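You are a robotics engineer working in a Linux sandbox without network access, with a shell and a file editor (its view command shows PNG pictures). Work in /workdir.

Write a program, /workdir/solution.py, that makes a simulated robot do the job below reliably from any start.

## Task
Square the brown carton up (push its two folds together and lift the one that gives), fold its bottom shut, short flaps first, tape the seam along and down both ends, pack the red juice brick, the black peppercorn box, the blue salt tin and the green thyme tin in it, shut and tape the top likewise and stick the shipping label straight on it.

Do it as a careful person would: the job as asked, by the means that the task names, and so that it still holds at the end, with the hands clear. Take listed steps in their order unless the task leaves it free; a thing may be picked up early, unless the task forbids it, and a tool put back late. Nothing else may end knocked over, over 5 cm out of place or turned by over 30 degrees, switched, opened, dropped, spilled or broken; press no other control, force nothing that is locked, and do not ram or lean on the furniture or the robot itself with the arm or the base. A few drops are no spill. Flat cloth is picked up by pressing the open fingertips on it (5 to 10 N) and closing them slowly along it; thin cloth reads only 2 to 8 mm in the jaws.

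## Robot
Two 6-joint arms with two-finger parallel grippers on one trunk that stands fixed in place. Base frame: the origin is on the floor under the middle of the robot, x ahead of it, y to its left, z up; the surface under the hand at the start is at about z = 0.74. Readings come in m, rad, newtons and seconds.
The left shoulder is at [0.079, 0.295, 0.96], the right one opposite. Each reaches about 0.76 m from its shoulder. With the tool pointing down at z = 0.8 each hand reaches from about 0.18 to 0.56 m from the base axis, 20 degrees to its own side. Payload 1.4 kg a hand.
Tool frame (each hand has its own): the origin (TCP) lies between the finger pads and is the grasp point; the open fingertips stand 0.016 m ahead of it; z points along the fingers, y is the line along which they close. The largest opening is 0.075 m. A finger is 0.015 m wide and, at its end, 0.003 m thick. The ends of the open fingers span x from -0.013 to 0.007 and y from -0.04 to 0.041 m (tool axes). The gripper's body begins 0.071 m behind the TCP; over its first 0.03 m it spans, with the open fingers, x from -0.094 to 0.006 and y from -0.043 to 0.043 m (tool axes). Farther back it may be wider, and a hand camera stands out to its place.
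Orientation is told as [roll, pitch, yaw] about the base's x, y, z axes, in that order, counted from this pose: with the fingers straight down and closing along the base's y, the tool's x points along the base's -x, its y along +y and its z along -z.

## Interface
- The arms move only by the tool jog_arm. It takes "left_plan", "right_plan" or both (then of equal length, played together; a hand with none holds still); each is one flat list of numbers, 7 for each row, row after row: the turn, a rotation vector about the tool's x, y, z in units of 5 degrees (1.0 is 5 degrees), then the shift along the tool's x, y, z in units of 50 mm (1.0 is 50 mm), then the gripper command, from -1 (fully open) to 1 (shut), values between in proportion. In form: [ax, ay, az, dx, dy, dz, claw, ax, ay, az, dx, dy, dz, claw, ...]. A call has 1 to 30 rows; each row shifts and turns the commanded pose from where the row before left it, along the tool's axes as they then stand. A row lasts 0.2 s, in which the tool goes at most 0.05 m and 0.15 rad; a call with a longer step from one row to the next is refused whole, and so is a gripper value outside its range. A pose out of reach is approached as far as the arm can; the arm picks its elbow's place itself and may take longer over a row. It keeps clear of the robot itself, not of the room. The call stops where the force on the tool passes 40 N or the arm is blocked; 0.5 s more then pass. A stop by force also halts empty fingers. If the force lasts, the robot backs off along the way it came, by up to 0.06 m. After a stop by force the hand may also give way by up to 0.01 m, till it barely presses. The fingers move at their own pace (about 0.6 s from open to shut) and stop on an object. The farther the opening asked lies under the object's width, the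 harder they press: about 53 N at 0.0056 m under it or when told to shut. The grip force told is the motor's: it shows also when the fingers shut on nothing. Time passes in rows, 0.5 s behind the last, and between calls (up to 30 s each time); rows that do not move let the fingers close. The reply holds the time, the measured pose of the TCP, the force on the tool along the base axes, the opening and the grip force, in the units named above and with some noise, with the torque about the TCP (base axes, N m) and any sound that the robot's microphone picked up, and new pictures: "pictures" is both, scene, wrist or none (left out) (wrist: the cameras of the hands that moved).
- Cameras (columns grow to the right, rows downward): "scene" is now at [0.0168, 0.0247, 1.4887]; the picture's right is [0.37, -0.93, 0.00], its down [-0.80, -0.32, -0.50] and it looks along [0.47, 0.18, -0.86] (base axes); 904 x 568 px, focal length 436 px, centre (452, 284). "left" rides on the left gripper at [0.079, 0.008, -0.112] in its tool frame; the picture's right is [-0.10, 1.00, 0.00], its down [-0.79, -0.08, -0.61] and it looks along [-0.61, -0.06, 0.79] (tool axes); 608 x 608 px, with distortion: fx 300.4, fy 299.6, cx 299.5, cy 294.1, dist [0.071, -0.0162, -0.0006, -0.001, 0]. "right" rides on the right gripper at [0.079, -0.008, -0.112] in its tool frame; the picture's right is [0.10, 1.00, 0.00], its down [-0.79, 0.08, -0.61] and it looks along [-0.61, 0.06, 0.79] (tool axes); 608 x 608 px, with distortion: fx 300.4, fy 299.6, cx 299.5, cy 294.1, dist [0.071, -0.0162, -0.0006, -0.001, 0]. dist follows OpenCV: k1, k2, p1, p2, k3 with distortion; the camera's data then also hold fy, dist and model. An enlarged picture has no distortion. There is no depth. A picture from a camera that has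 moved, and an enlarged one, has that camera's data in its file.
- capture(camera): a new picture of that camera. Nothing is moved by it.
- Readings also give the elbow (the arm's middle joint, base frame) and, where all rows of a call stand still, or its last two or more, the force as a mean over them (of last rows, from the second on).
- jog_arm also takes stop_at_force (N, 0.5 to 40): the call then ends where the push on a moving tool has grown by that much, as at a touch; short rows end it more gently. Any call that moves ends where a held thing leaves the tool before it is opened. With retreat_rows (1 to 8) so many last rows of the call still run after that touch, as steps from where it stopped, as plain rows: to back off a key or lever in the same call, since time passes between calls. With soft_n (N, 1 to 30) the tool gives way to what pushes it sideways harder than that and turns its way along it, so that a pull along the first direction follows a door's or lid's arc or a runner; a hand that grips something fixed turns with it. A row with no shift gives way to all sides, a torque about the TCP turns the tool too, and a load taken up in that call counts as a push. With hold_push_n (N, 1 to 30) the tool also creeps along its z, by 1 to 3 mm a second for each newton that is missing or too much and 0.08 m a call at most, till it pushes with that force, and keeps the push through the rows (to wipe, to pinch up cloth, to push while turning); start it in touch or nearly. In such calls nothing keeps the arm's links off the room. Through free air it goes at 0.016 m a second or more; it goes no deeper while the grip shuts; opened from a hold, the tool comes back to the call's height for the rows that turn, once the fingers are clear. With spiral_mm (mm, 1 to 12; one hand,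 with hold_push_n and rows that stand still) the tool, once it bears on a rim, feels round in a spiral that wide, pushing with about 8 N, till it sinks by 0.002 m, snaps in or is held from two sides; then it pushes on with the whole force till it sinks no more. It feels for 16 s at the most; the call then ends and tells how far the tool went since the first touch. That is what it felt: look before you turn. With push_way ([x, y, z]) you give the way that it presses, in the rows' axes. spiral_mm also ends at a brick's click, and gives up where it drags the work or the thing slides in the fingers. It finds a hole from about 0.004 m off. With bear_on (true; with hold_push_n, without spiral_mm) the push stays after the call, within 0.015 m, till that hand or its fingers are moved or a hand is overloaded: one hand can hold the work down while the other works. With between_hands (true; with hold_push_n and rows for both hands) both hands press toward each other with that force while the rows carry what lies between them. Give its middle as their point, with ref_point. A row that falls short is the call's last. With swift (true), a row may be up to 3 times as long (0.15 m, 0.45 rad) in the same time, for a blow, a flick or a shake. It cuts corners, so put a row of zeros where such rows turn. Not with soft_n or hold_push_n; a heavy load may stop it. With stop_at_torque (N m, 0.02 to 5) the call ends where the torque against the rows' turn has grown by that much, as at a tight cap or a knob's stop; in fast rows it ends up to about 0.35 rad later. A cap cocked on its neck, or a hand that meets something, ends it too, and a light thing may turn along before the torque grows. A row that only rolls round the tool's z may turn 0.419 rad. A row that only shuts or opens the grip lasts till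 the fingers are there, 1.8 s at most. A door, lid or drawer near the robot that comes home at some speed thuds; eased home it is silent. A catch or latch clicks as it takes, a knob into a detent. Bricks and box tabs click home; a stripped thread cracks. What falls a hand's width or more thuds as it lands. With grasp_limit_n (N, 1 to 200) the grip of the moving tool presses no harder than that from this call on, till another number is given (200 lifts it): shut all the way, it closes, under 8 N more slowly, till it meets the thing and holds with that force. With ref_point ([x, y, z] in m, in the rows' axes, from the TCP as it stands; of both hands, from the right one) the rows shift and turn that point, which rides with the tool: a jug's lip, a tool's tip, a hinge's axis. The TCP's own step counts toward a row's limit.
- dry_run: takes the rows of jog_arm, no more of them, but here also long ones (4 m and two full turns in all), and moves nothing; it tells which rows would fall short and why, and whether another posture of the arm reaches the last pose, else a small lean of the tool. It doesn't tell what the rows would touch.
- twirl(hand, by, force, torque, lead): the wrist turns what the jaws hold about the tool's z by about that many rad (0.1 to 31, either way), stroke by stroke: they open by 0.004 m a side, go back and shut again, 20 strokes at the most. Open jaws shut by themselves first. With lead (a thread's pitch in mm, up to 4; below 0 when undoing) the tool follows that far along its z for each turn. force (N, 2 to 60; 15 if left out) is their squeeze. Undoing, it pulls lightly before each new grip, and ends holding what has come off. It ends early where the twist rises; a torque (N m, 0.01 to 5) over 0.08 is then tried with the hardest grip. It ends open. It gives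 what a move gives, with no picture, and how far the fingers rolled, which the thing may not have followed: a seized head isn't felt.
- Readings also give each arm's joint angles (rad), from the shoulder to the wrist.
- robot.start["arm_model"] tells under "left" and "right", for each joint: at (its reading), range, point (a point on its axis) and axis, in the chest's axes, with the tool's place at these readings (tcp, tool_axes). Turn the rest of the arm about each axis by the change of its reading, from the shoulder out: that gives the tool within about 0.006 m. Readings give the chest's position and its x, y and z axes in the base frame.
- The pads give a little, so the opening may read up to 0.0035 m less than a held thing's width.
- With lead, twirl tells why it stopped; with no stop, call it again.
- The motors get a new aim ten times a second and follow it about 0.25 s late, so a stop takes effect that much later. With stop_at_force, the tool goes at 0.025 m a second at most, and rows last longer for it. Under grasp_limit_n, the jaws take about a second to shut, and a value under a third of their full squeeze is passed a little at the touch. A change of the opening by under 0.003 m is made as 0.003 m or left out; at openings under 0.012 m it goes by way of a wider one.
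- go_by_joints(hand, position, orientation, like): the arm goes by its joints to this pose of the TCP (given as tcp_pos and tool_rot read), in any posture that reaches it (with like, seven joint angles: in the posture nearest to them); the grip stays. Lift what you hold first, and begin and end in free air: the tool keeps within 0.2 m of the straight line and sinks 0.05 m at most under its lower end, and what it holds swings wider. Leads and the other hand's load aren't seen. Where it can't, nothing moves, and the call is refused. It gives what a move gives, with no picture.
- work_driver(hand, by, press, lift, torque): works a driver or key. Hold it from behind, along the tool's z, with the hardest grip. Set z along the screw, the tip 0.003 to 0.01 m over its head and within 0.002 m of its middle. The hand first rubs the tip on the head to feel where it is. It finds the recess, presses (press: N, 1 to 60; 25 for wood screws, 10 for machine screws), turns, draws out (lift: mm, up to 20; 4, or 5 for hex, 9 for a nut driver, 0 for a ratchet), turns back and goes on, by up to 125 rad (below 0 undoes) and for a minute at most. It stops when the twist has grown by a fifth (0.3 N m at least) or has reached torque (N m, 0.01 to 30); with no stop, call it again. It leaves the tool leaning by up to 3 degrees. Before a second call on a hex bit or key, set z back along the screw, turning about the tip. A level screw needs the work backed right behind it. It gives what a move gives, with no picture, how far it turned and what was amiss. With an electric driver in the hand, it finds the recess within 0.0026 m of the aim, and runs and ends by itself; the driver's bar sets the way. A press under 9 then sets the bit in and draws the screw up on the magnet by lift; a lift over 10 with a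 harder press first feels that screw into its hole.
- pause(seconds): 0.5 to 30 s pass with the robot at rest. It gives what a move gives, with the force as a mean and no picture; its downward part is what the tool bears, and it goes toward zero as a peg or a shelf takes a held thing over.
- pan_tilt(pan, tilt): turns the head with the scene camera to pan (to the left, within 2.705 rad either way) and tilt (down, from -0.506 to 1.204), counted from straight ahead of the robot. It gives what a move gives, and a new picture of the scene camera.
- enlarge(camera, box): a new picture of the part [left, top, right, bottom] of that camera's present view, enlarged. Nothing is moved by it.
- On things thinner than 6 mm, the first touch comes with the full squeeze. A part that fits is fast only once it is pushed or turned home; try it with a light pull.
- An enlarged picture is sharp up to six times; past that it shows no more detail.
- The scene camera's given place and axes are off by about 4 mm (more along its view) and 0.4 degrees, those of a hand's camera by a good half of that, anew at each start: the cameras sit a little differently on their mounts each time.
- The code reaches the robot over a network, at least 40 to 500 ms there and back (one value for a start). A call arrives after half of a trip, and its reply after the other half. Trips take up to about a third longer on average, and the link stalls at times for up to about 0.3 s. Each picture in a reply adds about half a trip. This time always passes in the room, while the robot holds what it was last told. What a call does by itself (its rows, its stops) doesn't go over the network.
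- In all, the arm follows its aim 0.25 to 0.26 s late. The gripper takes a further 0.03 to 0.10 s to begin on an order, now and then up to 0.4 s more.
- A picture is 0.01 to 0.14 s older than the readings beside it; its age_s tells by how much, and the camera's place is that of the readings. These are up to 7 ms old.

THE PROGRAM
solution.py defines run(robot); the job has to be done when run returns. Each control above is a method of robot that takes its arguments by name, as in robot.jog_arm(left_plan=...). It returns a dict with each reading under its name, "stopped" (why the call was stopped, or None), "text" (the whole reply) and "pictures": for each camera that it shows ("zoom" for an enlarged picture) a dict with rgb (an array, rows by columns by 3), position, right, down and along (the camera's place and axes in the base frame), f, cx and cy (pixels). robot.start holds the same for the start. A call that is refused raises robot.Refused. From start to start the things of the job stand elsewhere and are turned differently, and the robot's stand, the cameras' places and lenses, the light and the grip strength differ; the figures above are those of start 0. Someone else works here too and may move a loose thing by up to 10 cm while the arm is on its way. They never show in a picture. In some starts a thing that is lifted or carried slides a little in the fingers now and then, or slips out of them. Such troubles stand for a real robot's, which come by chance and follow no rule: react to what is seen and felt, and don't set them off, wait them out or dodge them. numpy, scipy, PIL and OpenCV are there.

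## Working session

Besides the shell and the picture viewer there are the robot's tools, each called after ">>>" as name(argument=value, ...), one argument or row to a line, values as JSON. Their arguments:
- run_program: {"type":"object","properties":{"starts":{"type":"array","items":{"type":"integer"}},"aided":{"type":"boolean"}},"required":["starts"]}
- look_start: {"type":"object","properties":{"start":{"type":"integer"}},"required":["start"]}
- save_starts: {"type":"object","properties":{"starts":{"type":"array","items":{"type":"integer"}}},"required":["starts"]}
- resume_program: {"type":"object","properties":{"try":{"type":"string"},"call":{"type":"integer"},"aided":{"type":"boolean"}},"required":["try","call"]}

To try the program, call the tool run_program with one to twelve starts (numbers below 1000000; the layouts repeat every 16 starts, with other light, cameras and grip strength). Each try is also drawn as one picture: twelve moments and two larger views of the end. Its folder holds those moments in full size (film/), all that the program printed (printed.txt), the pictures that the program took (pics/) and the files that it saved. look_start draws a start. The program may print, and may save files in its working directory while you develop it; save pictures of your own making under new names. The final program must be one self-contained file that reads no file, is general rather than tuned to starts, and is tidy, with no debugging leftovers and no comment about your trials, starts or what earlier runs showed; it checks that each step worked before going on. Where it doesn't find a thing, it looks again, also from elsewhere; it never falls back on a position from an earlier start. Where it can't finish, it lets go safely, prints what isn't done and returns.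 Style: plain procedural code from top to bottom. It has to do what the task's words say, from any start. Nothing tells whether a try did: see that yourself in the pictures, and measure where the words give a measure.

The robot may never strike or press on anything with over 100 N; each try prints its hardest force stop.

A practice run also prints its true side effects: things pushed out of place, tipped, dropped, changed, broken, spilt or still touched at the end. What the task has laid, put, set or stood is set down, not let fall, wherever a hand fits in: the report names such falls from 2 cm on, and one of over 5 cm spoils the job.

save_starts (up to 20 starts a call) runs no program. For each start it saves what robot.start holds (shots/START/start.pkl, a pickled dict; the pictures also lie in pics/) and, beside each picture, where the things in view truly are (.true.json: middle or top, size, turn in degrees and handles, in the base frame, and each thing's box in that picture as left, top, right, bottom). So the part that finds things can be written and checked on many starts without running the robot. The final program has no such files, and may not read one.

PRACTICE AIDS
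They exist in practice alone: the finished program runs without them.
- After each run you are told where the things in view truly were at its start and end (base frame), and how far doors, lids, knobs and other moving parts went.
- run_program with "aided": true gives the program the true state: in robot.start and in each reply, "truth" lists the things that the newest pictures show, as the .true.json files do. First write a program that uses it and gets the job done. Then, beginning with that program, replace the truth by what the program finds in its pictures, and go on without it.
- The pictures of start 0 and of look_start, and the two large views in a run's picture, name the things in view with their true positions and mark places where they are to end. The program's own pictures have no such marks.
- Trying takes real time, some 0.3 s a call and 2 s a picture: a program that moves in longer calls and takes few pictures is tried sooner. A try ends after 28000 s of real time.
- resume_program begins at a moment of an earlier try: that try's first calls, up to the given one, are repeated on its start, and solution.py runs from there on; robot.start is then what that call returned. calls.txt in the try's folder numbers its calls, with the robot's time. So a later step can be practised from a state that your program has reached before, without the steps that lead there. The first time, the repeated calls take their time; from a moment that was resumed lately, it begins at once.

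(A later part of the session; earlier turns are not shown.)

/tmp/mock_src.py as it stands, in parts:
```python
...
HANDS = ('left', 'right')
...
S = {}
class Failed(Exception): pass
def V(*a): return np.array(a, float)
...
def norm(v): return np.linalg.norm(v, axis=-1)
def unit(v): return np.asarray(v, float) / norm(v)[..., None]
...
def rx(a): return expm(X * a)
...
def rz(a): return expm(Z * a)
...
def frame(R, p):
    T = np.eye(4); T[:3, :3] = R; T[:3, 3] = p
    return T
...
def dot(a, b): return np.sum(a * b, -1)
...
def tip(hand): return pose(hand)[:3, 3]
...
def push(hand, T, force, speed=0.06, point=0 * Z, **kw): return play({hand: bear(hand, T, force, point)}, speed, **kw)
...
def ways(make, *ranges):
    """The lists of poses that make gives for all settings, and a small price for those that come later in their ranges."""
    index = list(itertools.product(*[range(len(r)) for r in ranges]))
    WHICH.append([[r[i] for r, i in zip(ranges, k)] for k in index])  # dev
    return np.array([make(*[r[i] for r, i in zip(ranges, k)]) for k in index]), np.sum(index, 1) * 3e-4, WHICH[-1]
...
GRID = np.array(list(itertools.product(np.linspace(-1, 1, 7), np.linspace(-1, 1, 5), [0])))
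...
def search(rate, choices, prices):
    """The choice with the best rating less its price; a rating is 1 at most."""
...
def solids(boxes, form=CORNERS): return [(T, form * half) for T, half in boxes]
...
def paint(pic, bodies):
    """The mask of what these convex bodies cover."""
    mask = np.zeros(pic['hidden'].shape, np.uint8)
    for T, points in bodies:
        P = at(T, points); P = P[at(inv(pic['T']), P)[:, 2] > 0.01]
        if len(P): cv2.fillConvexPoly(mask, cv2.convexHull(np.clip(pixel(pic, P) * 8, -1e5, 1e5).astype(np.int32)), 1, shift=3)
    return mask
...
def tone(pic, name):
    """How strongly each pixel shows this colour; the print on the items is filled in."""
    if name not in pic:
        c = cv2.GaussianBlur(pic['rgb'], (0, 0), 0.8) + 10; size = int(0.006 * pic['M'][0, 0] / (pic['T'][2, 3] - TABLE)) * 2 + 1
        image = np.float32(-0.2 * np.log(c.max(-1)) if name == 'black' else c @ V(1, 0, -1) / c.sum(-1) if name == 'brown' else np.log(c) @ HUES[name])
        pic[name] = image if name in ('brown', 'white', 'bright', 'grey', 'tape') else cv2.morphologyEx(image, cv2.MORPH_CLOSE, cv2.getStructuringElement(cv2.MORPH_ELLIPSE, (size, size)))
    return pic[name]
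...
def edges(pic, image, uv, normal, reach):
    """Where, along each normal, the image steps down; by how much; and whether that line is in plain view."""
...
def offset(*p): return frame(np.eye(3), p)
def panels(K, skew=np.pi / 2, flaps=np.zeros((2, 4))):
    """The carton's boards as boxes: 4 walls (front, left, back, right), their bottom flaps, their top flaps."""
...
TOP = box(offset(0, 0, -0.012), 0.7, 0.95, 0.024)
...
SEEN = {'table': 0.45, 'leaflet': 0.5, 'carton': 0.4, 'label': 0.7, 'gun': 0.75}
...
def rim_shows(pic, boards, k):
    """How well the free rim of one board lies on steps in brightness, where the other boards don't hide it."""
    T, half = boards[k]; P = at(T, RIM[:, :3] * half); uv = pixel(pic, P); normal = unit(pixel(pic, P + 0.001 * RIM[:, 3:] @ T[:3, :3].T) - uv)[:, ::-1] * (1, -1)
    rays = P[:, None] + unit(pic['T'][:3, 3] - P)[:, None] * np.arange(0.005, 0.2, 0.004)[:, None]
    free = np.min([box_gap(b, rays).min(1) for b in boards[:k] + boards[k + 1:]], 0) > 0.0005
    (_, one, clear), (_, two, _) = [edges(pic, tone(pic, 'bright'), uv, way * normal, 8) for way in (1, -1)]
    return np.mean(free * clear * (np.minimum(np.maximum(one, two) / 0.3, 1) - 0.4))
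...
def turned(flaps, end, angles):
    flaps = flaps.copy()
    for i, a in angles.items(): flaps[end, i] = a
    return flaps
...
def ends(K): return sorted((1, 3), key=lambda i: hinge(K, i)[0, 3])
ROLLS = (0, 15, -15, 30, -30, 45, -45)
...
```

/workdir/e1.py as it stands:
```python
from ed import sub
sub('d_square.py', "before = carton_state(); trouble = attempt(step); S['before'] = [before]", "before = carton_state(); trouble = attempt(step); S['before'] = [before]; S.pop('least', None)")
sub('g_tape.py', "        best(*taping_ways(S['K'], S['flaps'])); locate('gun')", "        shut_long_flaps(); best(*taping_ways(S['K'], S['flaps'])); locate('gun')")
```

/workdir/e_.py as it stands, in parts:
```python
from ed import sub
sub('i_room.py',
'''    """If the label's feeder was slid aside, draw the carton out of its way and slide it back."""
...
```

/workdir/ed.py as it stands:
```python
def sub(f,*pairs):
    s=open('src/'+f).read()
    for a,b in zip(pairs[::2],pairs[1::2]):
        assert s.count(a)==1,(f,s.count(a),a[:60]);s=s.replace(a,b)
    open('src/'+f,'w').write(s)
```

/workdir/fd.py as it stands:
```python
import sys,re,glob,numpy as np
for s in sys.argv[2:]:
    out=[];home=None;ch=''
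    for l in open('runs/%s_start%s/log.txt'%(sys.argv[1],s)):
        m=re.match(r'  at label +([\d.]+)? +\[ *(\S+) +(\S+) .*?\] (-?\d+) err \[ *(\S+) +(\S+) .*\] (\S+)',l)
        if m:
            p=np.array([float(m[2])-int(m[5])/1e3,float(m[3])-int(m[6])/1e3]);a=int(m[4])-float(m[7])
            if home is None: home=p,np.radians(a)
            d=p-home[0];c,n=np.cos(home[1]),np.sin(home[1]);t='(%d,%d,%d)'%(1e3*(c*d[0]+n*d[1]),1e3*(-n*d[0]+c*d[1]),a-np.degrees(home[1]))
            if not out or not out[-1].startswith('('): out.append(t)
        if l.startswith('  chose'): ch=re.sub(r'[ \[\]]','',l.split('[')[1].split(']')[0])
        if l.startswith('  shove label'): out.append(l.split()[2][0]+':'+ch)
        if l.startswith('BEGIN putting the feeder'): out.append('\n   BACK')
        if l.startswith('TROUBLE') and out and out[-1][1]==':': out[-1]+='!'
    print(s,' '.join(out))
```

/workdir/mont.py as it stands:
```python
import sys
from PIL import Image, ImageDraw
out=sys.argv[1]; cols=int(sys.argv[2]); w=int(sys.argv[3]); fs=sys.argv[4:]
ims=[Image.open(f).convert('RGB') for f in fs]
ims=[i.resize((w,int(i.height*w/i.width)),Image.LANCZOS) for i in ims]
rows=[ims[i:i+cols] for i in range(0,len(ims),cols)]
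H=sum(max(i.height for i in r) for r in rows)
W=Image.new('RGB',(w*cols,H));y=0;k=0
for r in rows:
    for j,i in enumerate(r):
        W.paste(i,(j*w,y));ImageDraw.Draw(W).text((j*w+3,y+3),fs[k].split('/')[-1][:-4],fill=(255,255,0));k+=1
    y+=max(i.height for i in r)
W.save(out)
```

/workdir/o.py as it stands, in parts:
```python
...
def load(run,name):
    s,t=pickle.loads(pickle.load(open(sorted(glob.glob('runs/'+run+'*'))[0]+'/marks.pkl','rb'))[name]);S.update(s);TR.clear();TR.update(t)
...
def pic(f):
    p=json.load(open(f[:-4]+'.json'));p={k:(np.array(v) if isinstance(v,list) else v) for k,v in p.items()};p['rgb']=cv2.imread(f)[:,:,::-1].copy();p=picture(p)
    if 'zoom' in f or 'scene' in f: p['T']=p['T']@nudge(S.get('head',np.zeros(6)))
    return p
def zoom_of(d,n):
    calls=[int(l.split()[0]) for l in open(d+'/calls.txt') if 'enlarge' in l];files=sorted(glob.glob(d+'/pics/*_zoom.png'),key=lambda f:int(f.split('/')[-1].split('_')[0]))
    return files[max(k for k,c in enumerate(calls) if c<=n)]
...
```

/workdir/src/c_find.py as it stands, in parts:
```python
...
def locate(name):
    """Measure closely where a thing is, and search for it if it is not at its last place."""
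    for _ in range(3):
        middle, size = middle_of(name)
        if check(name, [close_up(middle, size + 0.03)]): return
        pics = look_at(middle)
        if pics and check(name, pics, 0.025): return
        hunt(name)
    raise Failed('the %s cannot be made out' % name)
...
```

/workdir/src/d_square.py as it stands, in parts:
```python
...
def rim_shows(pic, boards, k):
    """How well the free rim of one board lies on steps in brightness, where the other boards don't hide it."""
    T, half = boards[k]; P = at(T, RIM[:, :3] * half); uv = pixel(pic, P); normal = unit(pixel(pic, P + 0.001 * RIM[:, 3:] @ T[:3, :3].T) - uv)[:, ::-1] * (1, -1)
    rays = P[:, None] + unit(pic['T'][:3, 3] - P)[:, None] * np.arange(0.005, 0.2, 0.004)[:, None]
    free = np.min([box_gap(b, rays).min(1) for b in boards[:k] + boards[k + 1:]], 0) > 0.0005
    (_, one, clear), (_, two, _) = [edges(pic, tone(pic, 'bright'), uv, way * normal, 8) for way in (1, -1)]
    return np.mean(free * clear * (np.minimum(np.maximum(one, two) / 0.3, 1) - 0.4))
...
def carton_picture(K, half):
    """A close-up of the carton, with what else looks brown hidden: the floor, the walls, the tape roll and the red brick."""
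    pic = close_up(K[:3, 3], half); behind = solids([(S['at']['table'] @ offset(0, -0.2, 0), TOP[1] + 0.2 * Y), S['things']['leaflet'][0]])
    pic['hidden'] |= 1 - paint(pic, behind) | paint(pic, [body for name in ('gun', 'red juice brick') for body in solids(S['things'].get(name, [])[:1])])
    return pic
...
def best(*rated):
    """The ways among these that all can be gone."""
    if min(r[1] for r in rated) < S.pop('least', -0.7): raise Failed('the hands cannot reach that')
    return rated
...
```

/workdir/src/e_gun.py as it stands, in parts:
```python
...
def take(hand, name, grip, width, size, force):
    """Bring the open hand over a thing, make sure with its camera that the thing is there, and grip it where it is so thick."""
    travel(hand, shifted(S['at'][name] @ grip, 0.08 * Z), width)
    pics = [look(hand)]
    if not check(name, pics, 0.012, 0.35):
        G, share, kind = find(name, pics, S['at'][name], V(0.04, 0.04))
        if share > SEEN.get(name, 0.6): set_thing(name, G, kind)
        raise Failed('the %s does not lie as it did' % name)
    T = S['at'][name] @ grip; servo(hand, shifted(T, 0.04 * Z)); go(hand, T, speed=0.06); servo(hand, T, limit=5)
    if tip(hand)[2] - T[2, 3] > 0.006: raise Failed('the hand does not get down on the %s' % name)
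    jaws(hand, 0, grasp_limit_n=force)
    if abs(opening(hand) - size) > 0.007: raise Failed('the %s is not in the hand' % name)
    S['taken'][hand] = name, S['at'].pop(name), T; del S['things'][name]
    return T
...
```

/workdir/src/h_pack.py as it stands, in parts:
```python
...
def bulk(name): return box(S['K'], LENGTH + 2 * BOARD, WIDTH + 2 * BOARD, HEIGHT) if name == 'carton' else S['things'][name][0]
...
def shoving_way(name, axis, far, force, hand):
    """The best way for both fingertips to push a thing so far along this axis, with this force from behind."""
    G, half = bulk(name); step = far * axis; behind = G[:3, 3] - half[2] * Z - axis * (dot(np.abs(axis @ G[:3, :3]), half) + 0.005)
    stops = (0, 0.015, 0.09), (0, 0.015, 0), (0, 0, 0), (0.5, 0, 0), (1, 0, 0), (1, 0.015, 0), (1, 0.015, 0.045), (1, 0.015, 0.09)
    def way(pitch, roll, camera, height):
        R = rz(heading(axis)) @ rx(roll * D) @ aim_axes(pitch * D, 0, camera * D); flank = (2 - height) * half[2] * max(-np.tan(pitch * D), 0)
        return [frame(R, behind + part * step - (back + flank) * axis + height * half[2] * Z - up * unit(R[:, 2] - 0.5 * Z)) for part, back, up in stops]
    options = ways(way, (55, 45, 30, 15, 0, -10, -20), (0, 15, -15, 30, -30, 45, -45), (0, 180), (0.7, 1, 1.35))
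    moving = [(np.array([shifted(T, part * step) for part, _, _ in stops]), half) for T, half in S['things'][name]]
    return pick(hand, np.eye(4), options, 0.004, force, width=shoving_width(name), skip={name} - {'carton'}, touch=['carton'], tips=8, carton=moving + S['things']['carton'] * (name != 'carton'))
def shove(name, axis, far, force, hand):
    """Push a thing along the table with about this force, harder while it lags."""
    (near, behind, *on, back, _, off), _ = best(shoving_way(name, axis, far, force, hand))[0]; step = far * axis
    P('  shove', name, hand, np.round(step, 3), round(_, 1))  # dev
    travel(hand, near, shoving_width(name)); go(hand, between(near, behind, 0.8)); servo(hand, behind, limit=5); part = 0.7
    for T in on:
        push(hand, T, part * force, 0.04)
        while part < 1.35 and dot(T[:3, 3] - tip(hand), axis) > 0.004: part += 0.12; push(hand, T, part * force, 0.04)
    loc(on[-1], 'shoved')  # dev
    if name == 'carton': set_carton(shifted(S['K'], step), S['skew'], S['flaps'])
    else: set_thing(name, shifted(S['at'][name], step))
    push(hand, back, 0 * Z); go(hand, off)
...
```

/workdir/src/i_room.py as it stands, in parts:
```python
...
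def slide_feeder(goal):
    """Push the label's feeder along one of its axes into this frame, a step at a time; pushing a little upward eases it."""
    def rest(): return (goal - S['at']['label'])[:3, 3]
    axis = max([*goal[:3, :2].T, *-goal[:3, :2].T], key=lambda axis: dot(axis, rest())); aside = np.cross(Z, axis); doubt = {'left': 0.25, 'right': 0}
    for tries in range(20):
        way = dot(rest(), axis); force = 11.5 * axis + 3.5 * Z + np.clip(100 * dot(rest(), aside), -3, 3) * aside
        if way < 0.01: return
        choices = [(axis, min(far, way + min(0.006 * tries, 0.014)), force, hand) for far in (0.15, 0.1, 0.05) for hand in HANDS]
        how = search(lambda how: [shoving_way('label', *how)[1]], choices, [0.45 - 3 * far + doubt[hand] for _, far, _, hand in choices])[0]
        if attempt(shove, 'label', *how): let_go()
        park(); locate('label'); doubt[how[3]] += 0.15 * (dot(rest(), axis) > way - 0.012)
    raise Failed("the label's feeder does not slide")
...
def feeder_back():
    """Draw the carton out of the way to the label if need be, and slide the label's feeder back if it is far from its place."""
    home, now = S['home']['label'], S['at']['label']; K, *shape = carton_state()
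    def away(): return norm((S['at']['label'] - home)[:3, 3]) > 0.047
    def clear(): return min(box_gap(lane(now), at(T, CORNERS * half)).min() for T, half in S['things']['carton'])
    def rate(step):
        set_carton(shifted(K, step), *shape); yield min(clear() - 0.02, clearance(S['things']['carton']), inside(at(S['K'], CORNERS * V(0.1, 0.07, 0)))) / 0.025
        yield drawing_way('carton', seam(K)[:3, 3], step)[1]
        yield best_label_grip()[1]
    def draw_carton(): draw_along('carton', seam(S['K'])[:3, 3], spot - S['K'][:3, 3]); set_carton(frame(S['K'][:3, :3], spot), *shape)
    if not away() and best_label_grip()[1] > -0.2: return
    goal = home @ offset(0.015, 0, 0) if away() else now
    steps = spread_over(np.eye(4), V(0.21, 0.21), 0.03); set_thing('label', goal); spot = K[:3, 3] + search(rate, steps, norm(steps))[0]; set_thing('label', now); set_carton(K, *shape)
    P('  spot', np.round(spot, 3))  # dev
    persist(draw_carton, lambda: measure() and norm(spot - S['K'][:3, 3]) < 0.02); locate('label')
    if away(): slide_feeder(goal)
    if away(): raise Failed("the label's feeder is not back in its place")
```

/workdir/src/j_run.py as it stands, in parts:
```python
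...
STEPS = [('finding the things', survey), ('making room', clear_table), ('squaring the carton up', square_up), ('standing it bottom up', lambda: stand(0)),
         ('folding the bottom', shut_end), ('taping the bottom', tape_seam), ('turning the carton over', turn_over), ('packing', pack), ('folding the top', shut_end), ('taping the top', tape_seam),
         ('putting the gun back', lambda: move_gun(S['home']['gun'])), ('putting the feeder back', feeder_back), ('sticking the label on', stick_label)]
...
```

View /workdir/m.png

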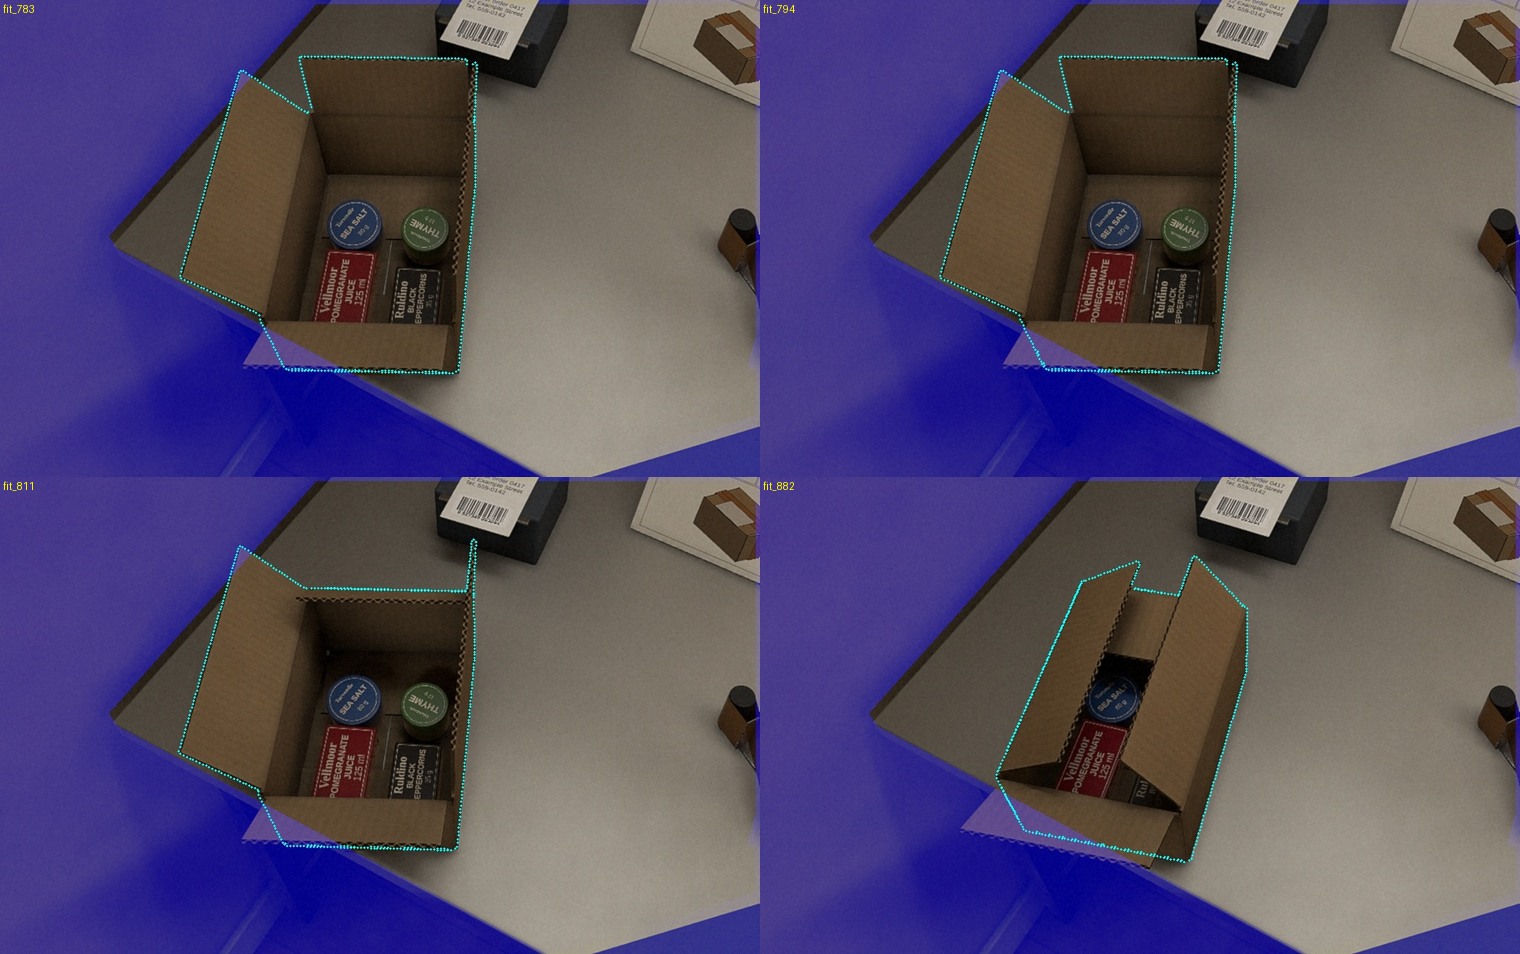

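```bash
cd /workdir && cat > nf.py <<'E'
from o import *
import sys
def P(*a): pass
for d in sorted(sum([glob.glob('runs/'+r) for r in sys.argv[1:]],[])):
    try: load(d[5:],'s3')
    except Exception: continue
    n=0; phase=''; out=[]
    for l in open(d+'/log.txt'):
        m=re.match(r'#(\d+)',l)
        if m: n=int(m[1])
        if l.startswith('BEGIN'): phase=l[6:-1]
        m=re.match(r'  == measured.*K \[(.*?)\] long axis (\S+) skew (\S+) (\[\[.*\]\])',l)
        if not m or not phase.startswith(('packing','folding')): continue
        flaps=np.array(eval(m[4]))*D; end=int(not phase.startswith('folding the bottom'))
        if flaps[end,[0,2]].max()>20*D: continue
        K=frame(rz(float(m[2])*D)@rx(np.pi*(1-end)),V(*map(float,m[1].split()))); skew=float(m[3])*D; S['skew']=skew
        fits=sorted(int(f[-7:-4].strip('_') if f[-8]=='_' else f[-8:-4]) for f in glob.glob(d+'/fit_*.jpg') if re.search(r'fit_\d+\.jpg',f))
        c=min(k for k in fits if k>n); p=pic(zoom_of(d,c)); near=ends(K)[0]
        for T,half in S['things']['plate']: p['hidden']|=paint(p,[(T,GRID*(half+0.004)+z*half*Z) for z in (-1,1)])
        q=dict(p,hidden=p['hidden']|1-paint(p,solids([(S['at']['table']@offset(0,-0.2,0),TOP[1]+0.2*Y),S['things']['leaflet'][0]])))
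        sc=[np.array([rim_shows(x,panels(K,skew,turned(flaps,end,{near:a})),4+4*end+near) for a in V(-56,-50,-44,-4,0,4,40,46,52)*D]).reshape(3,3).max(1) for x in (q,p)]
        out.append('%s%d:%s%s'%(phase[0],round(flaps[end,near]/D),np.round(sc[0]*100).astype(int).tolist(),'' if np.allclose(sc[0],sc[1],atol=0.02) else np.round(sc[1]*100).astype(int).tolist()))
    print(d[5:],' '.join(out).replace(', ',','),flush=True)
E
timeout 500 python nf.py '118_*' '117_*' 2>&1 | cut -c1-420
```

```text
117_start100 f48:[-24,-9,19] f48:[-24,-9,34] p-1:[-7,60,21] p-44:[55,-4,23] p-44:[55,9,24] p-44:[54,16,23] p-44:[54,18,23] p-44:[54,17,21] p-44:[54,16,19] f60:[2,-6,33] f48:[3,-5,42]
117_start101 f59:[-22,-4,29] f59:[-25,-5,42] p-1:[-10,56,23] p-44:[60,-4,25] p-45:[60,7,30] p-45:[60,6,27] p-45:[60,6,27] p-45:[60,6,24] p-45:[60,6,24] f48:[-6,-6,41] f48:[-4,-6,40]
117_start102 f60:[-25,-11,41] f48:[-22,-9,41] p-2:[-1,60,24][9,60,24] p-50:[38,0,27][50,0,27] p-50:[39,8,27][50,8,27] p-50:[42,8,27][49,8,27] p-50:[42,6,24][49,6,24] p-50:[42,7,24][49,7,24] p-54:[51,5,8] f48:[-6,-7,31] f48:[-4,-7,32]
117_start96 f48:[-23,-7,25] f48:[-21,-10,30] p-1:[-11,58,25] p-44:[60,-2,27] p-44:[60,11,28] p-57:[60,17,31] p-57:[60,14,29] p-57:[60,14,21] f66:[-4,-3,40] f48:[-5,-2,49]
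117_start97 f56:[-23,-4,36] f48:[-23,-5,49] p-1:[-8,57,25] p-54:[59,-6,24] p-54:[60,8,25] p-54:[59,13,27] p-54:[59,13,22] p-54:[59,13,24] f57:[4,-6,30] f48:[5,-4,45]
117_start99 f48:[-17,-2,32] f48:[-16,-2,42] p0:[-6,57,20] p-56:[59,-5,22] p-56:[58,-4,23] p-56:[60,10,27] p-56:[59,20,27] p-56:[60,19,22] p-56:[60,18,23] f48:[4,-3,44] f48:[4,-3,43]
118_start103 f48:[-16,-1,32] f48:[-17,-2,43] p0:[0,58,26] p-44:[60,0,27] p-48:[60,13,27] p-48:[60,18,23] p-49:[60,20,22] p-49:[60,20,21] f59:[9,-4,34] f48:[10,-4,43]
118_start106 f48:[-24,-9,22] f48:[-17,-10,35] p0:[-1,60,24] p-48:[59,-2,26] p-48:[59,7,26] p-48:[59,16,25] p-48:[59,15,24] p-48:[59,15,21] f48:[8,-7,32] f48:[5,-7,31]
118_start107 f51:[-20,-9,31] f48:[-20,-7,40] p0:[-8,59,21] p-45:[51,4,25] p-45:[51,10,24] p-45:[51,18,24] p-45:[51,14,24] p-45:[51,14,18] f48:[-1,-4,34] f48:[-1,-7,34]
118_start114 f48:[-14,-17,42][-8,-17,42] f48:[-7,-11,43][-4,-11,43] f48:[-15,-9,40][-4,-9,40] f48:[-13,-12,54][-7,-12,54] p0:[-3,57,27][4,57,27] p-56:[26,-21,24][60,-21,24] p-56:[26,-8,24][59,-8,24] p-56:[25,10,25][60,10,25] p-56:[24,9,22][60,9,22] p-56:[25,10,23][60,10,23] f48:[-2,-6,51][7,-6,51] f48:[-1,-4,50][10,-4,50]
118_start120 f48:[3,-11,38] f48:[2,-12,39] p-1:[-3,59,19] p-1:[-4,58,20] p-49:[59,-13,25] p-49:[59,0,25] p-49:[60,-1,24] p-49:[60,-1,24] p-49:[60,0,25] p-49:[60,-1,24]
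118_start121 f48:[-25,-7,27] f48:[-26,-9,40] p-1:[1,53,22] p-1:[2,55,21] p-1:[3,53,22] p-50:[60,-13,27] p-48:[60,3,31] p-48:[60,18,31] p-48:[60,17,29] p-48:[60,17,26] f48:[9,-5,48] f48:[7,-7,46]
118_start130 f48:[-13,-11,32][-2,-11,32] f48:[-8,-12,40][-2,-12,40] p1:[-4,53,17][8,53,17] p48:[12,-19,17][60,-16,17] p-55:[21,-18,15][60,-14,15] p-55:[21,-8,17][60,-4,17] p-55:[21,19,17][60,23,17] p-55:[21,19,13][60,22,13] p-55:[21,18,11][60,21,11] f48:[-4,-10,38][8,-10,38] f48:[-5,-15,39][8,-13,39]
118_start137 f48:[-24,-7,45] f48:[-25,-7,45] p0:[-3,56,19] p0:[-2,57,19] p0:[-2,56,20] p-49:[51,-14,22] p-49:[52,0,23] p-49:[52,16,23] p-49:[51,16,20] p-49:[52,17,20] p-49:[51,15,16] f48:[0,-8,44] f48:[-2,-9,47]
118_start98 f48:[-14,-4,42][-8,-4,42] f48:[-10,-5,48] p2:[-3,52,25][12,52,25] p-51:[26,-17,22][58,-17,22] p-51:[27,-4,21][59,-4,21] p48:[26,21,27][59,21,27] p-50:[26,20,21][59,20,21] p48:[26,21,28][59,21,28] f48:[26,20,29][60,20,29] f48:[26,23,30][60,23,30]
```

```bash
cd /workdir && python fd.py 118 121 137 104 | cut -c1-700; grep -v chose runs/118_start121/log.txt | awk '/shove label/{f=1} /BEGIN squar/{f=0} f' | grep -v "^   T\|search" | cut -c1-150 | sed -n 14,62p
```

```text
121 (0,0,0) r:55,0,0,1 (27,0,1) r:-20,15,0,0.7! (26,-36,9) r:-20,0,0,0.7 (40,-138,3) r:-20,0,0,0.7! (43,-178,3) r:-20,0,0,0.7 (54,-278,4) r:30,45,0,1 (61,-366,4) 
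   BACK (61,-366,4) r:30,15,0,1 (55,-213,0) r:55,0,0,1 (58,-120,1) r:55,15,180,0.7 (57,22,1)
137 (0,0,0) r:55,0,0,1 (30,0,1) r:-20,45,0,0.7 (41,-62,12) r:-20,45,0,0.7 (49,-132,12) r:-20,45,0,0.7! (51,-153,13) r:-20,45,0,0.7! (54,-175,14) r:-20,45,0,0.7! (54,-175,13) r:-20,45,0,0.7! (55,-182,14) r:-20,45,0,0.7 (65,-230,16) r:-20,30,0,0.7 (83,-328,19) r:-10,-15,180,1.35 (69,-404,23) 
   BACK (69,-404,23) r:0,0,180,1.35 (61,-305,11) r:45,15,0,1.35 (51,-158,0) r:55,0,0,1 (52,-116,0) r:55,15,180,0.7 (51,19,0)
104 (0,0,0) r:55,0,0,1 (31,0,1) r:-20,45,0,0.7 (41,-59,12) r:-20,45,0,0.7! (44,-80,12) r:-20,45,0,0.7! (46,-98,12) r:-20,45,0,0.7! (49,-117,14) r:-20,45,0,0.7! (51,-135,14) r:-20,45,0,0.7! (54,-153,15) r:-20,45,0,0.7 (78,-238,22) r:30,45,0,1 (103,-362,6)
#218 t=368.5 r p=[ 0.4473 -0.0989  0.8419] F=[-3.5  1.5  1.3] o=0.0688
#219 t=373.4 r p=[ 0.3099 -0.3778  1.1428] F=[-1.   0.7  1.1] o=0.0688
  at label 1.00 [ 0.514 -0.16   0.815] -44 err [-1  1  0] -0.1
  shove label right [-0.106 -0.106 -0.   ] -0.6
#221 t=377.1 r p=[ 0.5778 -0.1211  0.8536] F=[ 0.3 -0.5 -0.4] o=0.0688
#222 t=378.5 r p=[ 0.5981 -0.1139  0.7867] F=[ 0.8 -0.5 -1.1] o=0.0688
#223 t=379.5 r p=[ 0.6061 -0.1132  0.7658] F=[ 0.6 -0.4 -1. ] o=0.0688
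#224 t=380.3 r p=[ 0.6074 -0.1131  0.7669] F=[ 0.6 -0.2 -1.1] o=0.0688
#225 t=383.0 r p=[ 0.5915 -0.1279  0.7627] F=[-5.2 -4.4  2.4] o=0.0691
#226 t=385.6 r p=[ 0.5677 -0.1465  0.7869] F=[-7.6 -8.9  0.1] o=0.0688
#227 t=386.8 r p=[ 0.5657 -0.1496  0.7875] F=[-8.4 -9.7 -0.1] o=0.0688
#228 t=387.8 r p=[ 0.5651 -0.1508  0.7878] F=[ -9.  -10.5  -0.1] o=0.0688
#229 t=389.5 r p=[ 0.5717 -0.1454  0.7938] F=[-11.1 -12.6   0. ] o=0.0688 stopped in row 2 (right hand): the arm was blocked (hand on something outsid
!! stopped in row 2 (right hand): the arm was blocked (hand on something outside); the commanded pose is now the measured one (array([ 0.27,  0.81,  1
   ft [0.1, -0.5, 1.5] [-0.7, -0.1, 1.1]
TROUBLE stopped in row 2 (right hand): the arm was blocked (hand on something outside); the commanded pose is now the measured one
sync right [ 0.4  0.3 -0.2] 390.3 t: 390.3
left_tcp_pos: [0.222, 0.3248, 1.2314]
left_tool_rot: [-0.007, -1.139, 0.164]
left_ft_force: [0.3, -0.1, 0.3]
left_moment: [0.0, 0.03, 0.0]
le
sync left [-0.  -0.2 -0. ] 391.1 t: 391.1
left_tcp_pos: [0.222, 0.3247, 1.2314]
left_tool_rot: [-0.005, -1.14, 0.162]
left_ft_force: [-0.3, -0.7, 2.6]
left_moment: [-0.01, 0.02, 0.01]
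#232 t=392.0 l p=[0.2385 0.3316 1.2124] F=[0. 0. 0.] o=0.0749
#233 t=393.3 r p=[ 0.5702 -0.1463  0.7932] F=[-0.1  0.  -0. ] o=0.0749
#234 t=394.7 r p=[ 0.5595 -0.1502  0.8417] F=[-1.8 -0.1  3.2] o=0.0749
#235 t=397.6 r p=[ 0.3116 -0.3737  1.1464] F=[0.1 0.3 0. ] o=0.0749
sync right [ 0.1  0.3 -0.1] 398.4 t: 398.4
left_tcp_pos: [0.222, 0.3246, 1.2313]
left_tool_rot: [-0.005, -1.14, 0.162]
left_ft_force: [-0.3, 0.6, 1.6]
left_moment: [0.0, 0.01, 0.02]
le
  at label 0.33 [ 0.51  -0.155  0.815] -39 err [22 32  0] -3.3
#238 t=402.1 r p=[ 0.4773 -0.2637  0.9644] F=[ 1.   1.8 -1.4] o=0.0749
#240 t=405.5 r p=[ 0.3133 -0.3762  1.1418] F=[-1.9 -0.1  2.1] o=0.0749
  at label 0.21 [ 0.51  -0.151  0.815] -35 err [22 36  0] 0.6
  hunt label 1.0
  at label  [ 0.486 -0.184  0.815] -36 err [-2  3  0] -0.1
  at label 1.00 [ 0.487 -0.185  0.815] -36 err [-1  2  0] 0.3
  shove label right [-0.106 -0.106 -0.   ] -0.5
#243 t=409.6 r p=[ 0.5717 -0.1475  0.858 ] F=[ 0.6  0.5 -1.3] o=0.0698
#244 t=411.1 r p=[ 0.5847 -0.1359  0.7906] F=[ 1.   0.6 -2.1] o=0.0698
#245 t=412.3 r p=[ 0.5895 -0.1286  0.7692] F=[ 0.6  0.6 -2.6] o=0.0698
#246 t=413.1 r p=[ 0.5868 -0.1291  0.7648] F=[ 0.1  0.4 -1.9] o=0.0698
```

```bash
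cd /workdir && ls runs/118_start120/ | grep black | head; python mont.py m.png 3 500 runs/118_start120/fit_911_black.jpg runs/118_start120/fit_913_black.jpg runs/118_start120/fit_201_black.jpg; grep -h -B0 "does not lie as it did" runs/1[01]*/log.txt | sort | uniq -c; grep -c "does not lie as it did" runs/1[01]*/log.txt | grep -v ":0"
```

```text
fit_1002_black.jpg
fit_1003_black.jpg
fit_1005_black.jpg
fit_1010_black.jpg
fit_1011_black.jpg
fit_1013_black.jpg
fit_1018_black.jpg
fit_1019_black.jpg
fit_1021_black.jpg
fit_1027_black.jpg
     37 --
      1 FAILED packing the black peppercorn box does not lie as it did
      1 FAILED taping the top the gun does not lie as it did
     21 TROUBLE the black peppercorn box does not lie as it did
      1 TROUBLE the blue salt tin does not lie as it did
      1 TROUBLE the green thyme tin does not lie as it did
     13 TROUBLE the gun does not lie as it did
runs/117_start96/log.txt:14
runs/117_start98/log.txt:1
runs/118_start120/log.txt:22
runs/118_start121/log.txt:1
```

View /workdir/m.png

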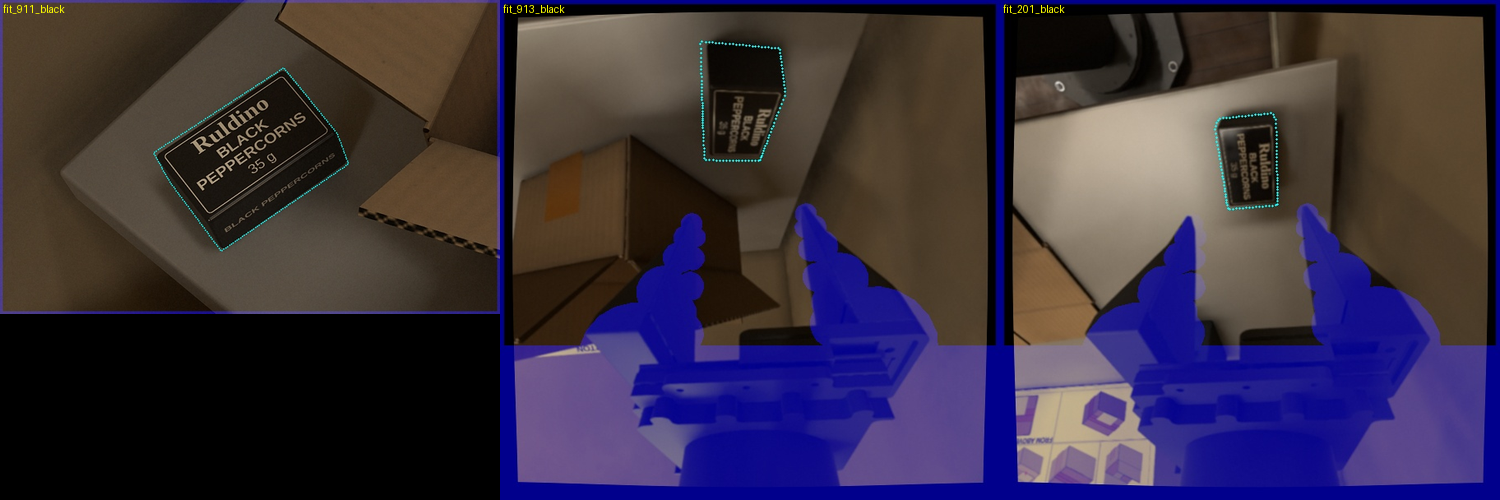

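```bash
cd /workdir && python - <<'E'
from ed import sub
sub('d_square.py', "[edges(pic, tone(pic, 'bright'), uv, way * normal, 8) for way in (1, -1)]", "[edges(dict(pic, hidden=pic['robot']), tone(pic, 'bright'), uv, way * normal, 8) for way in (1, -1)]",
 "    pic['hidden'] |= 1 - paint(pic, behind)", "    pic['robot'] = pic['hidden'].copy(); pic['hidden'] |= 1 - paint(pic, behind)")
sub('e_gun.py', """        raise Failed('the %s does not lie as it did' % name)""", """        if not 0.3 < share <= SEEN.get(name, 0.6) or norm((G - S['at'][name])[:3, 3]) > 0.012: raise Failed('the %s does not lie as it did' % name)""")
sub('h_pack.py',
'''    """The best way for both fingertips to push a thing so far along this axis, with this force from behind."""
    G, half = bulk(name); step = far * axis; behind = G[:3, 3] - half[2] * Z - axis * (dot(np.abs(axis @ G[:3, :3]), half) + 0.005)
    stops = (0, 0.015, 0.09), (0, 0.015, 0), (0, 0, 0), (0.5, 0, 0), (1, 0, 0), (1, 0.015, 0), (1, 0.015, 0.045), (1, 0.015, 0.09)''',
'''    """The best way for both fingertips to push a thing so far with this force, on the side that faces away from this axis."""
    G, half = bulk(name); along = unit(force * V(1, 1, 0)); step = far * along; behind = G[:3, 3] - half[2] * Z - along * (dot(np.abs(axis @ G[:3, :3]), half) + 0.005) / dot(along, axis)
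    stops = (0, 0.015, 0.09), (0, 0.015, 0), *[(part, 0, 0) for part in np.linspace(0, 1, 3 + 2 * (far > 0.09))], (1, 0.015, 0), (1, 0.015, 0.045), (1, 0.015, 0.09)''',
'''    options = ways(way, (55, 45, 30, 15, 0, -10, -20), (0, 15, -15, 30, -30, 45, -45), (0, 180), (0.7, 1, 1.35))
''','''    slants = [(pitch, roll) for pitch in (55, 45, 30, 15, 0, -10, -20) for roll in ROLLS if pitch >= 0 or roll == 0]
    options = ways(lambda slant, *how: way(*slant, *how), slants, (0, 180), (0.7, 1, 1.35)); options[1][:] = np.repeat([3e-4 * (55 - pitch + abs(roll)) / 15 for pitch, roll in slants], 6) + np.tile(V(0, 1, 2, 1, 2, 3) * 3e-4, len(slants))
''',
'''    """Push a thing along the table with about this force, harder while it lags."""
    (near, behind, *on, back, _, off), _ = best(shoving_way(name, axis, far, force, hand))[0]; step = far * axis''',
'''    """Push a thing along the table with about this force, harder while it lags, and sideways while it strays."""
    (near, behind, *on, back, _, off), _ = best(shoving_way(name, axis, far, force, hand))[0]; step = (on[-1] - on[0])[:3, 3]; aside = np.cross(Z, axis); steer = 0''',
'''        push(hand, T, part * force, 0.04)
        while part < 1.35 and dot(T[:3, 3] - tip(hand), axis) > 0.004: part += 0.12; push(hand, T, part * force, 0.04)
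''','''        while True:
            push(hand, T, part * force + steer * norm(force) * aside, 0.04); lag = T[:3, 3] - tip(hand); steer = np.clip(steer + 6 * dot(lag, aside), -0.3, 0.3)
            P('    lag', np.round([dot(lag, axis), dot(lag, aside), lag[2]], 3), round(part, 2), round(steer, 2))  # dev
            if part > 1.35 or dot(lag, axis) < 0.004: break
            part += 0.12
''')
sub('i_room.py',
'''    axis = max([*goal[:3, :2].T, *-goal[:3, :2].T], key=lambda axis: dot(axis, rest())); aside = np.cross(Z, axis); doubt = {'left': 0.25, 'right': 0}
    for tries in range(20):
        way = dot(rest(), axis); force = 11.5 * axis + 3.5 * Z + np.clip(100 * dot(rest(), aside), -3, 3) * aside
        if way < 0.01: return
        choices = [(axis, min(far, way + min(0.006 * tries, 0.014)), force, hand) for far in (0.15, 0.1, 0.05) for hand in HANDS]
''','''    axis = max([*goal[:3, :2].T, *-goal[:3, :2].T], key=lambda axis: dot(axis, rest())); aside = np.cross(Z, axis); doubt = {'left': 0.25, 'right': 0}; stuck = 0
    for _ in range(20):
        way = dot(rest(), axis); force = 11.5 * unit(axis + np.clip(dot(rest(), aside) / 0.08, -0.28, 0.28) * aside) + 3.5 * Z
        if way < 0.01: return
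        choices = [(axis, min(far, way + min(0.007 * stuck, 0.014)), force, hand) for far in (0.15, 0.1, 0.05) for hand in HANDS]
''',
"doubt[how[3]] += 0.15 * (dot(rest(), axis) > way - 0.012)", "stuck = (stuck + 1) * (dot(rest(), axis) > way - 0.012); doubt[how[3]] += 0.15 * (stuck > 0)",
"""    if away(): slide_feeder(goal)
""", """    for _ in range(3):
        if away(): slide_feeder(goal)
""")
E
sed -n '/^def shoving_way/,/^def shove_item/p' src/h_pack.py; grep -n "^def persist" -A22 src/d_square.py; cat fd.py; cat mm.sh
```

```text
def shoving_way(name, axis, far, force, hand):
    """The best way for both fingertips to push a thing so far with this force, on the side that faces away from this axis."""
    G, half = bulk(name); along = unit(force * V(1, 1, 0)); step = far * along; behind = G[:3, 3] - half[2] * Z - along * (dot(np.abs(axis @ G[:3, :3]), half) + 0.005) / dot(along, axis)
    stops = (0, 0.015, 0.09), (0, 0.015, 0), *[(part, 0, 0) for part in np.linspace(0, 1, 3 + 2 * (far > 0.09))], (1, 0.015, 0), (1, 0.015, 0.045), (1, 0.015, 0.09)
    def way(pitch, roll, camera, height):
        R = rz(heading(axis)) @ rx(roll * D) @ aim_axes(pitch * D, 0, camera * D); flank = (2 - height) * half[2] * max(-np.tan(pitch * D), 0)
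        return [frame(R, behind + part * step - (back + flank) * axis + height * half[2] * Z - up * unit(R[:, 2] - 0.5 * Z)) for part, back, up in stops]
    slants = [(pitch, roll) for pitch in (55, 45, 30, 15, 0, -10, -20) for roll in ROLLS if pitch >= 0 or roll == 0]
    options = ways(lambda slant, *how: way(*slant, *how), slants, (0, 180), (0.7, 1, 1.35)); options[1][:] = np.repeat([3e-4 * (55 - pitch + abs(roll)) / 15 for pitch, roll in slants], 6) + np.tile(V(0, 1, 2, 1, 2, 3) * 3e-4, len(slants))
    moving = [(np.array([shifted(T, part * step) for part, _, _ in stops]), half) for T, half in S['things'][name]]
    return pick(hand, np.eye(4), options, 0.004, force, width=shoving_width(name), skip={name} - {'carton'}, touch=['carton'], tips=8, carton=moving + S['things']['carton'] * (name != 'carton'))
def shove(name, axis, far, force, hand):
    """Push a thing along the table with about this force, harder while it lags, and sideways while it strays."""
    (near, behind, *on, back, _, off), _ = best(shoving_way(name, axis, far, force, hand))[0]; step = (on[-1] - on[0])[:3, 3]; aside = np.cross(Z, axis); steer = 0
    P('  shove', name, hand, np.round(step, 3), round(_, 1))  # dev
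    travel(hand, near, shoving_width(name)); go(hand, between(near, behind, 0.8)); servo(hand, behind, limit=5); part = 0.7
    for T in on:
        while True:
            push(hand, T, part * force + steer * norm(force) * aside, 0.04); lag = T[:3, 3] - tip(hand); steer = np.clip(steer + 6 * dot(lag, aside), -0.3, 0.3)
            P('    lag', np.round([dot(lag, axis), dot(lag, aside), lag[2]], 3), round(part, 2), round(steer, 2))  # dev
            if part > 1.35 or dot(lag, axis) < 0.004: break
            part += 0.12
    loc(on[-1], 'shoved')  # dev
    if name == 'carton': set_carton(shifted(S['K'], step), S['skew'], S['flaps'])
    else: set_thing(name, shifted(S['at'][name], step))
    push(hand, back, 0 * Z); go(hand, off)
def shove_item(name):
92:def persist(step, done, tries=3, strict=False):
93-    """Do a step till the check after it holds."""
94-    for _ in range(tries):
95-        P('STEP', step.__name__, S['n'], round(S['last']['t']))  # dev
96-        before = carton_state(); trouble = attempt(step); S['before'] = [before]; S.pop('least', None)
97-        if trouble: let_go()
98-        good = done(); S.pop('before', None)
99-        if good and not (trouble and strict):
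100-            S['apart'] = 0.005
101-            return
102-    raise Failed(trouble or 'the check after it failed')
103-def best(*rated):
104-    """The ways among these that all can be gone."""
105-    if min(r[1] for r in rated) < S.pop('least', -0.7): raise Failed('the hands cannot reach that')
106-    return rated
107-# ---- squaring the carton up
108-def sheet_room(C):
109-    """The room round the flat carton in this frame, which has to stay on the table."""
110-    return min(clearance([(C @ SHEET[0], SHEET[1])]), inside(at(C, SHEET[0][:3, 3])) - 0.05)
111-def sheet_path(C, goal):
112-    """Frames on the flat carton's way to a goal: straight, or with its turn made at a spot that has room for it."""
113-    a, b = C @ SHEET[0], goal @ SHEET[0]; need = min(sheet_room(C), 0.012) - 0.002
114-    def path(spot):
import sys,re,glob,numpy as np
for s in sys.argv[2:]:
    out=[];home=None;ch=''
    for l in open('runs/%s_start%s/log.txt'%(sys.argv[1],s)):
        m=re.match(r'  at label +([\d.]+)? +\[ *(\S+) +(\S+) .*?\] (-?\d+) err \[ *(\S+) +(\S+) .*\] (\S+)',l)
        if m:
            p=np.array([float(m[2])-int(m[5])/1e3,float(m[3])-int(m[6])/1e3]);a=int(m[4])-float(m[7])
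            if home is None: home=p,np.radians(a)
            d=p-home[0];c,n=np.cos(home[1]),np.sin(home[1]);t='(%d,%d,%d)'%(1e3*(c*d[0]+n*d[1]),1e3*(-n*d[0]+c*d[1]),a-np.degrees(home[1]))
            if not out or not out[-1].startswith('('): out.append(t)
        if l.startswith('  chose'): ch=re.sub(r'[ \[\]]','',l.split('[')[1].split(']')[0])
        if l.startswith('  shove label'): out.append(l.split()[2][0]+':'+ch)
        if l.startswith('BEGIN putting the feeder'): out.append('\n   BACK')
        if l.startswith('TROUBLE') and out and out[-1][1]==':': out[-1]+='!'
    print(s,' '.join(out))
# mm.sh mark last run... : mock runs, two at a time, one line each
m=$1; l=$2; shift; shift
printf '%s\n' "$@" | OMP_NUM_THREADS=1 OPENBLAS_NUM_THREADS=1 xargs -P2 -I{} sh -c "python mock.py {} $m $l > /tmp/mock_{}.txt 2>&1"
for r in "$@"; do echo "$r: $(sed 's/  */ /g; s/\[ /[/g; s/ \]/]/g' /tmp/mock_$r.txt | grep -v ^Stopped | tr '\n' '|' | cut -c1-${W:-900})"; done
```

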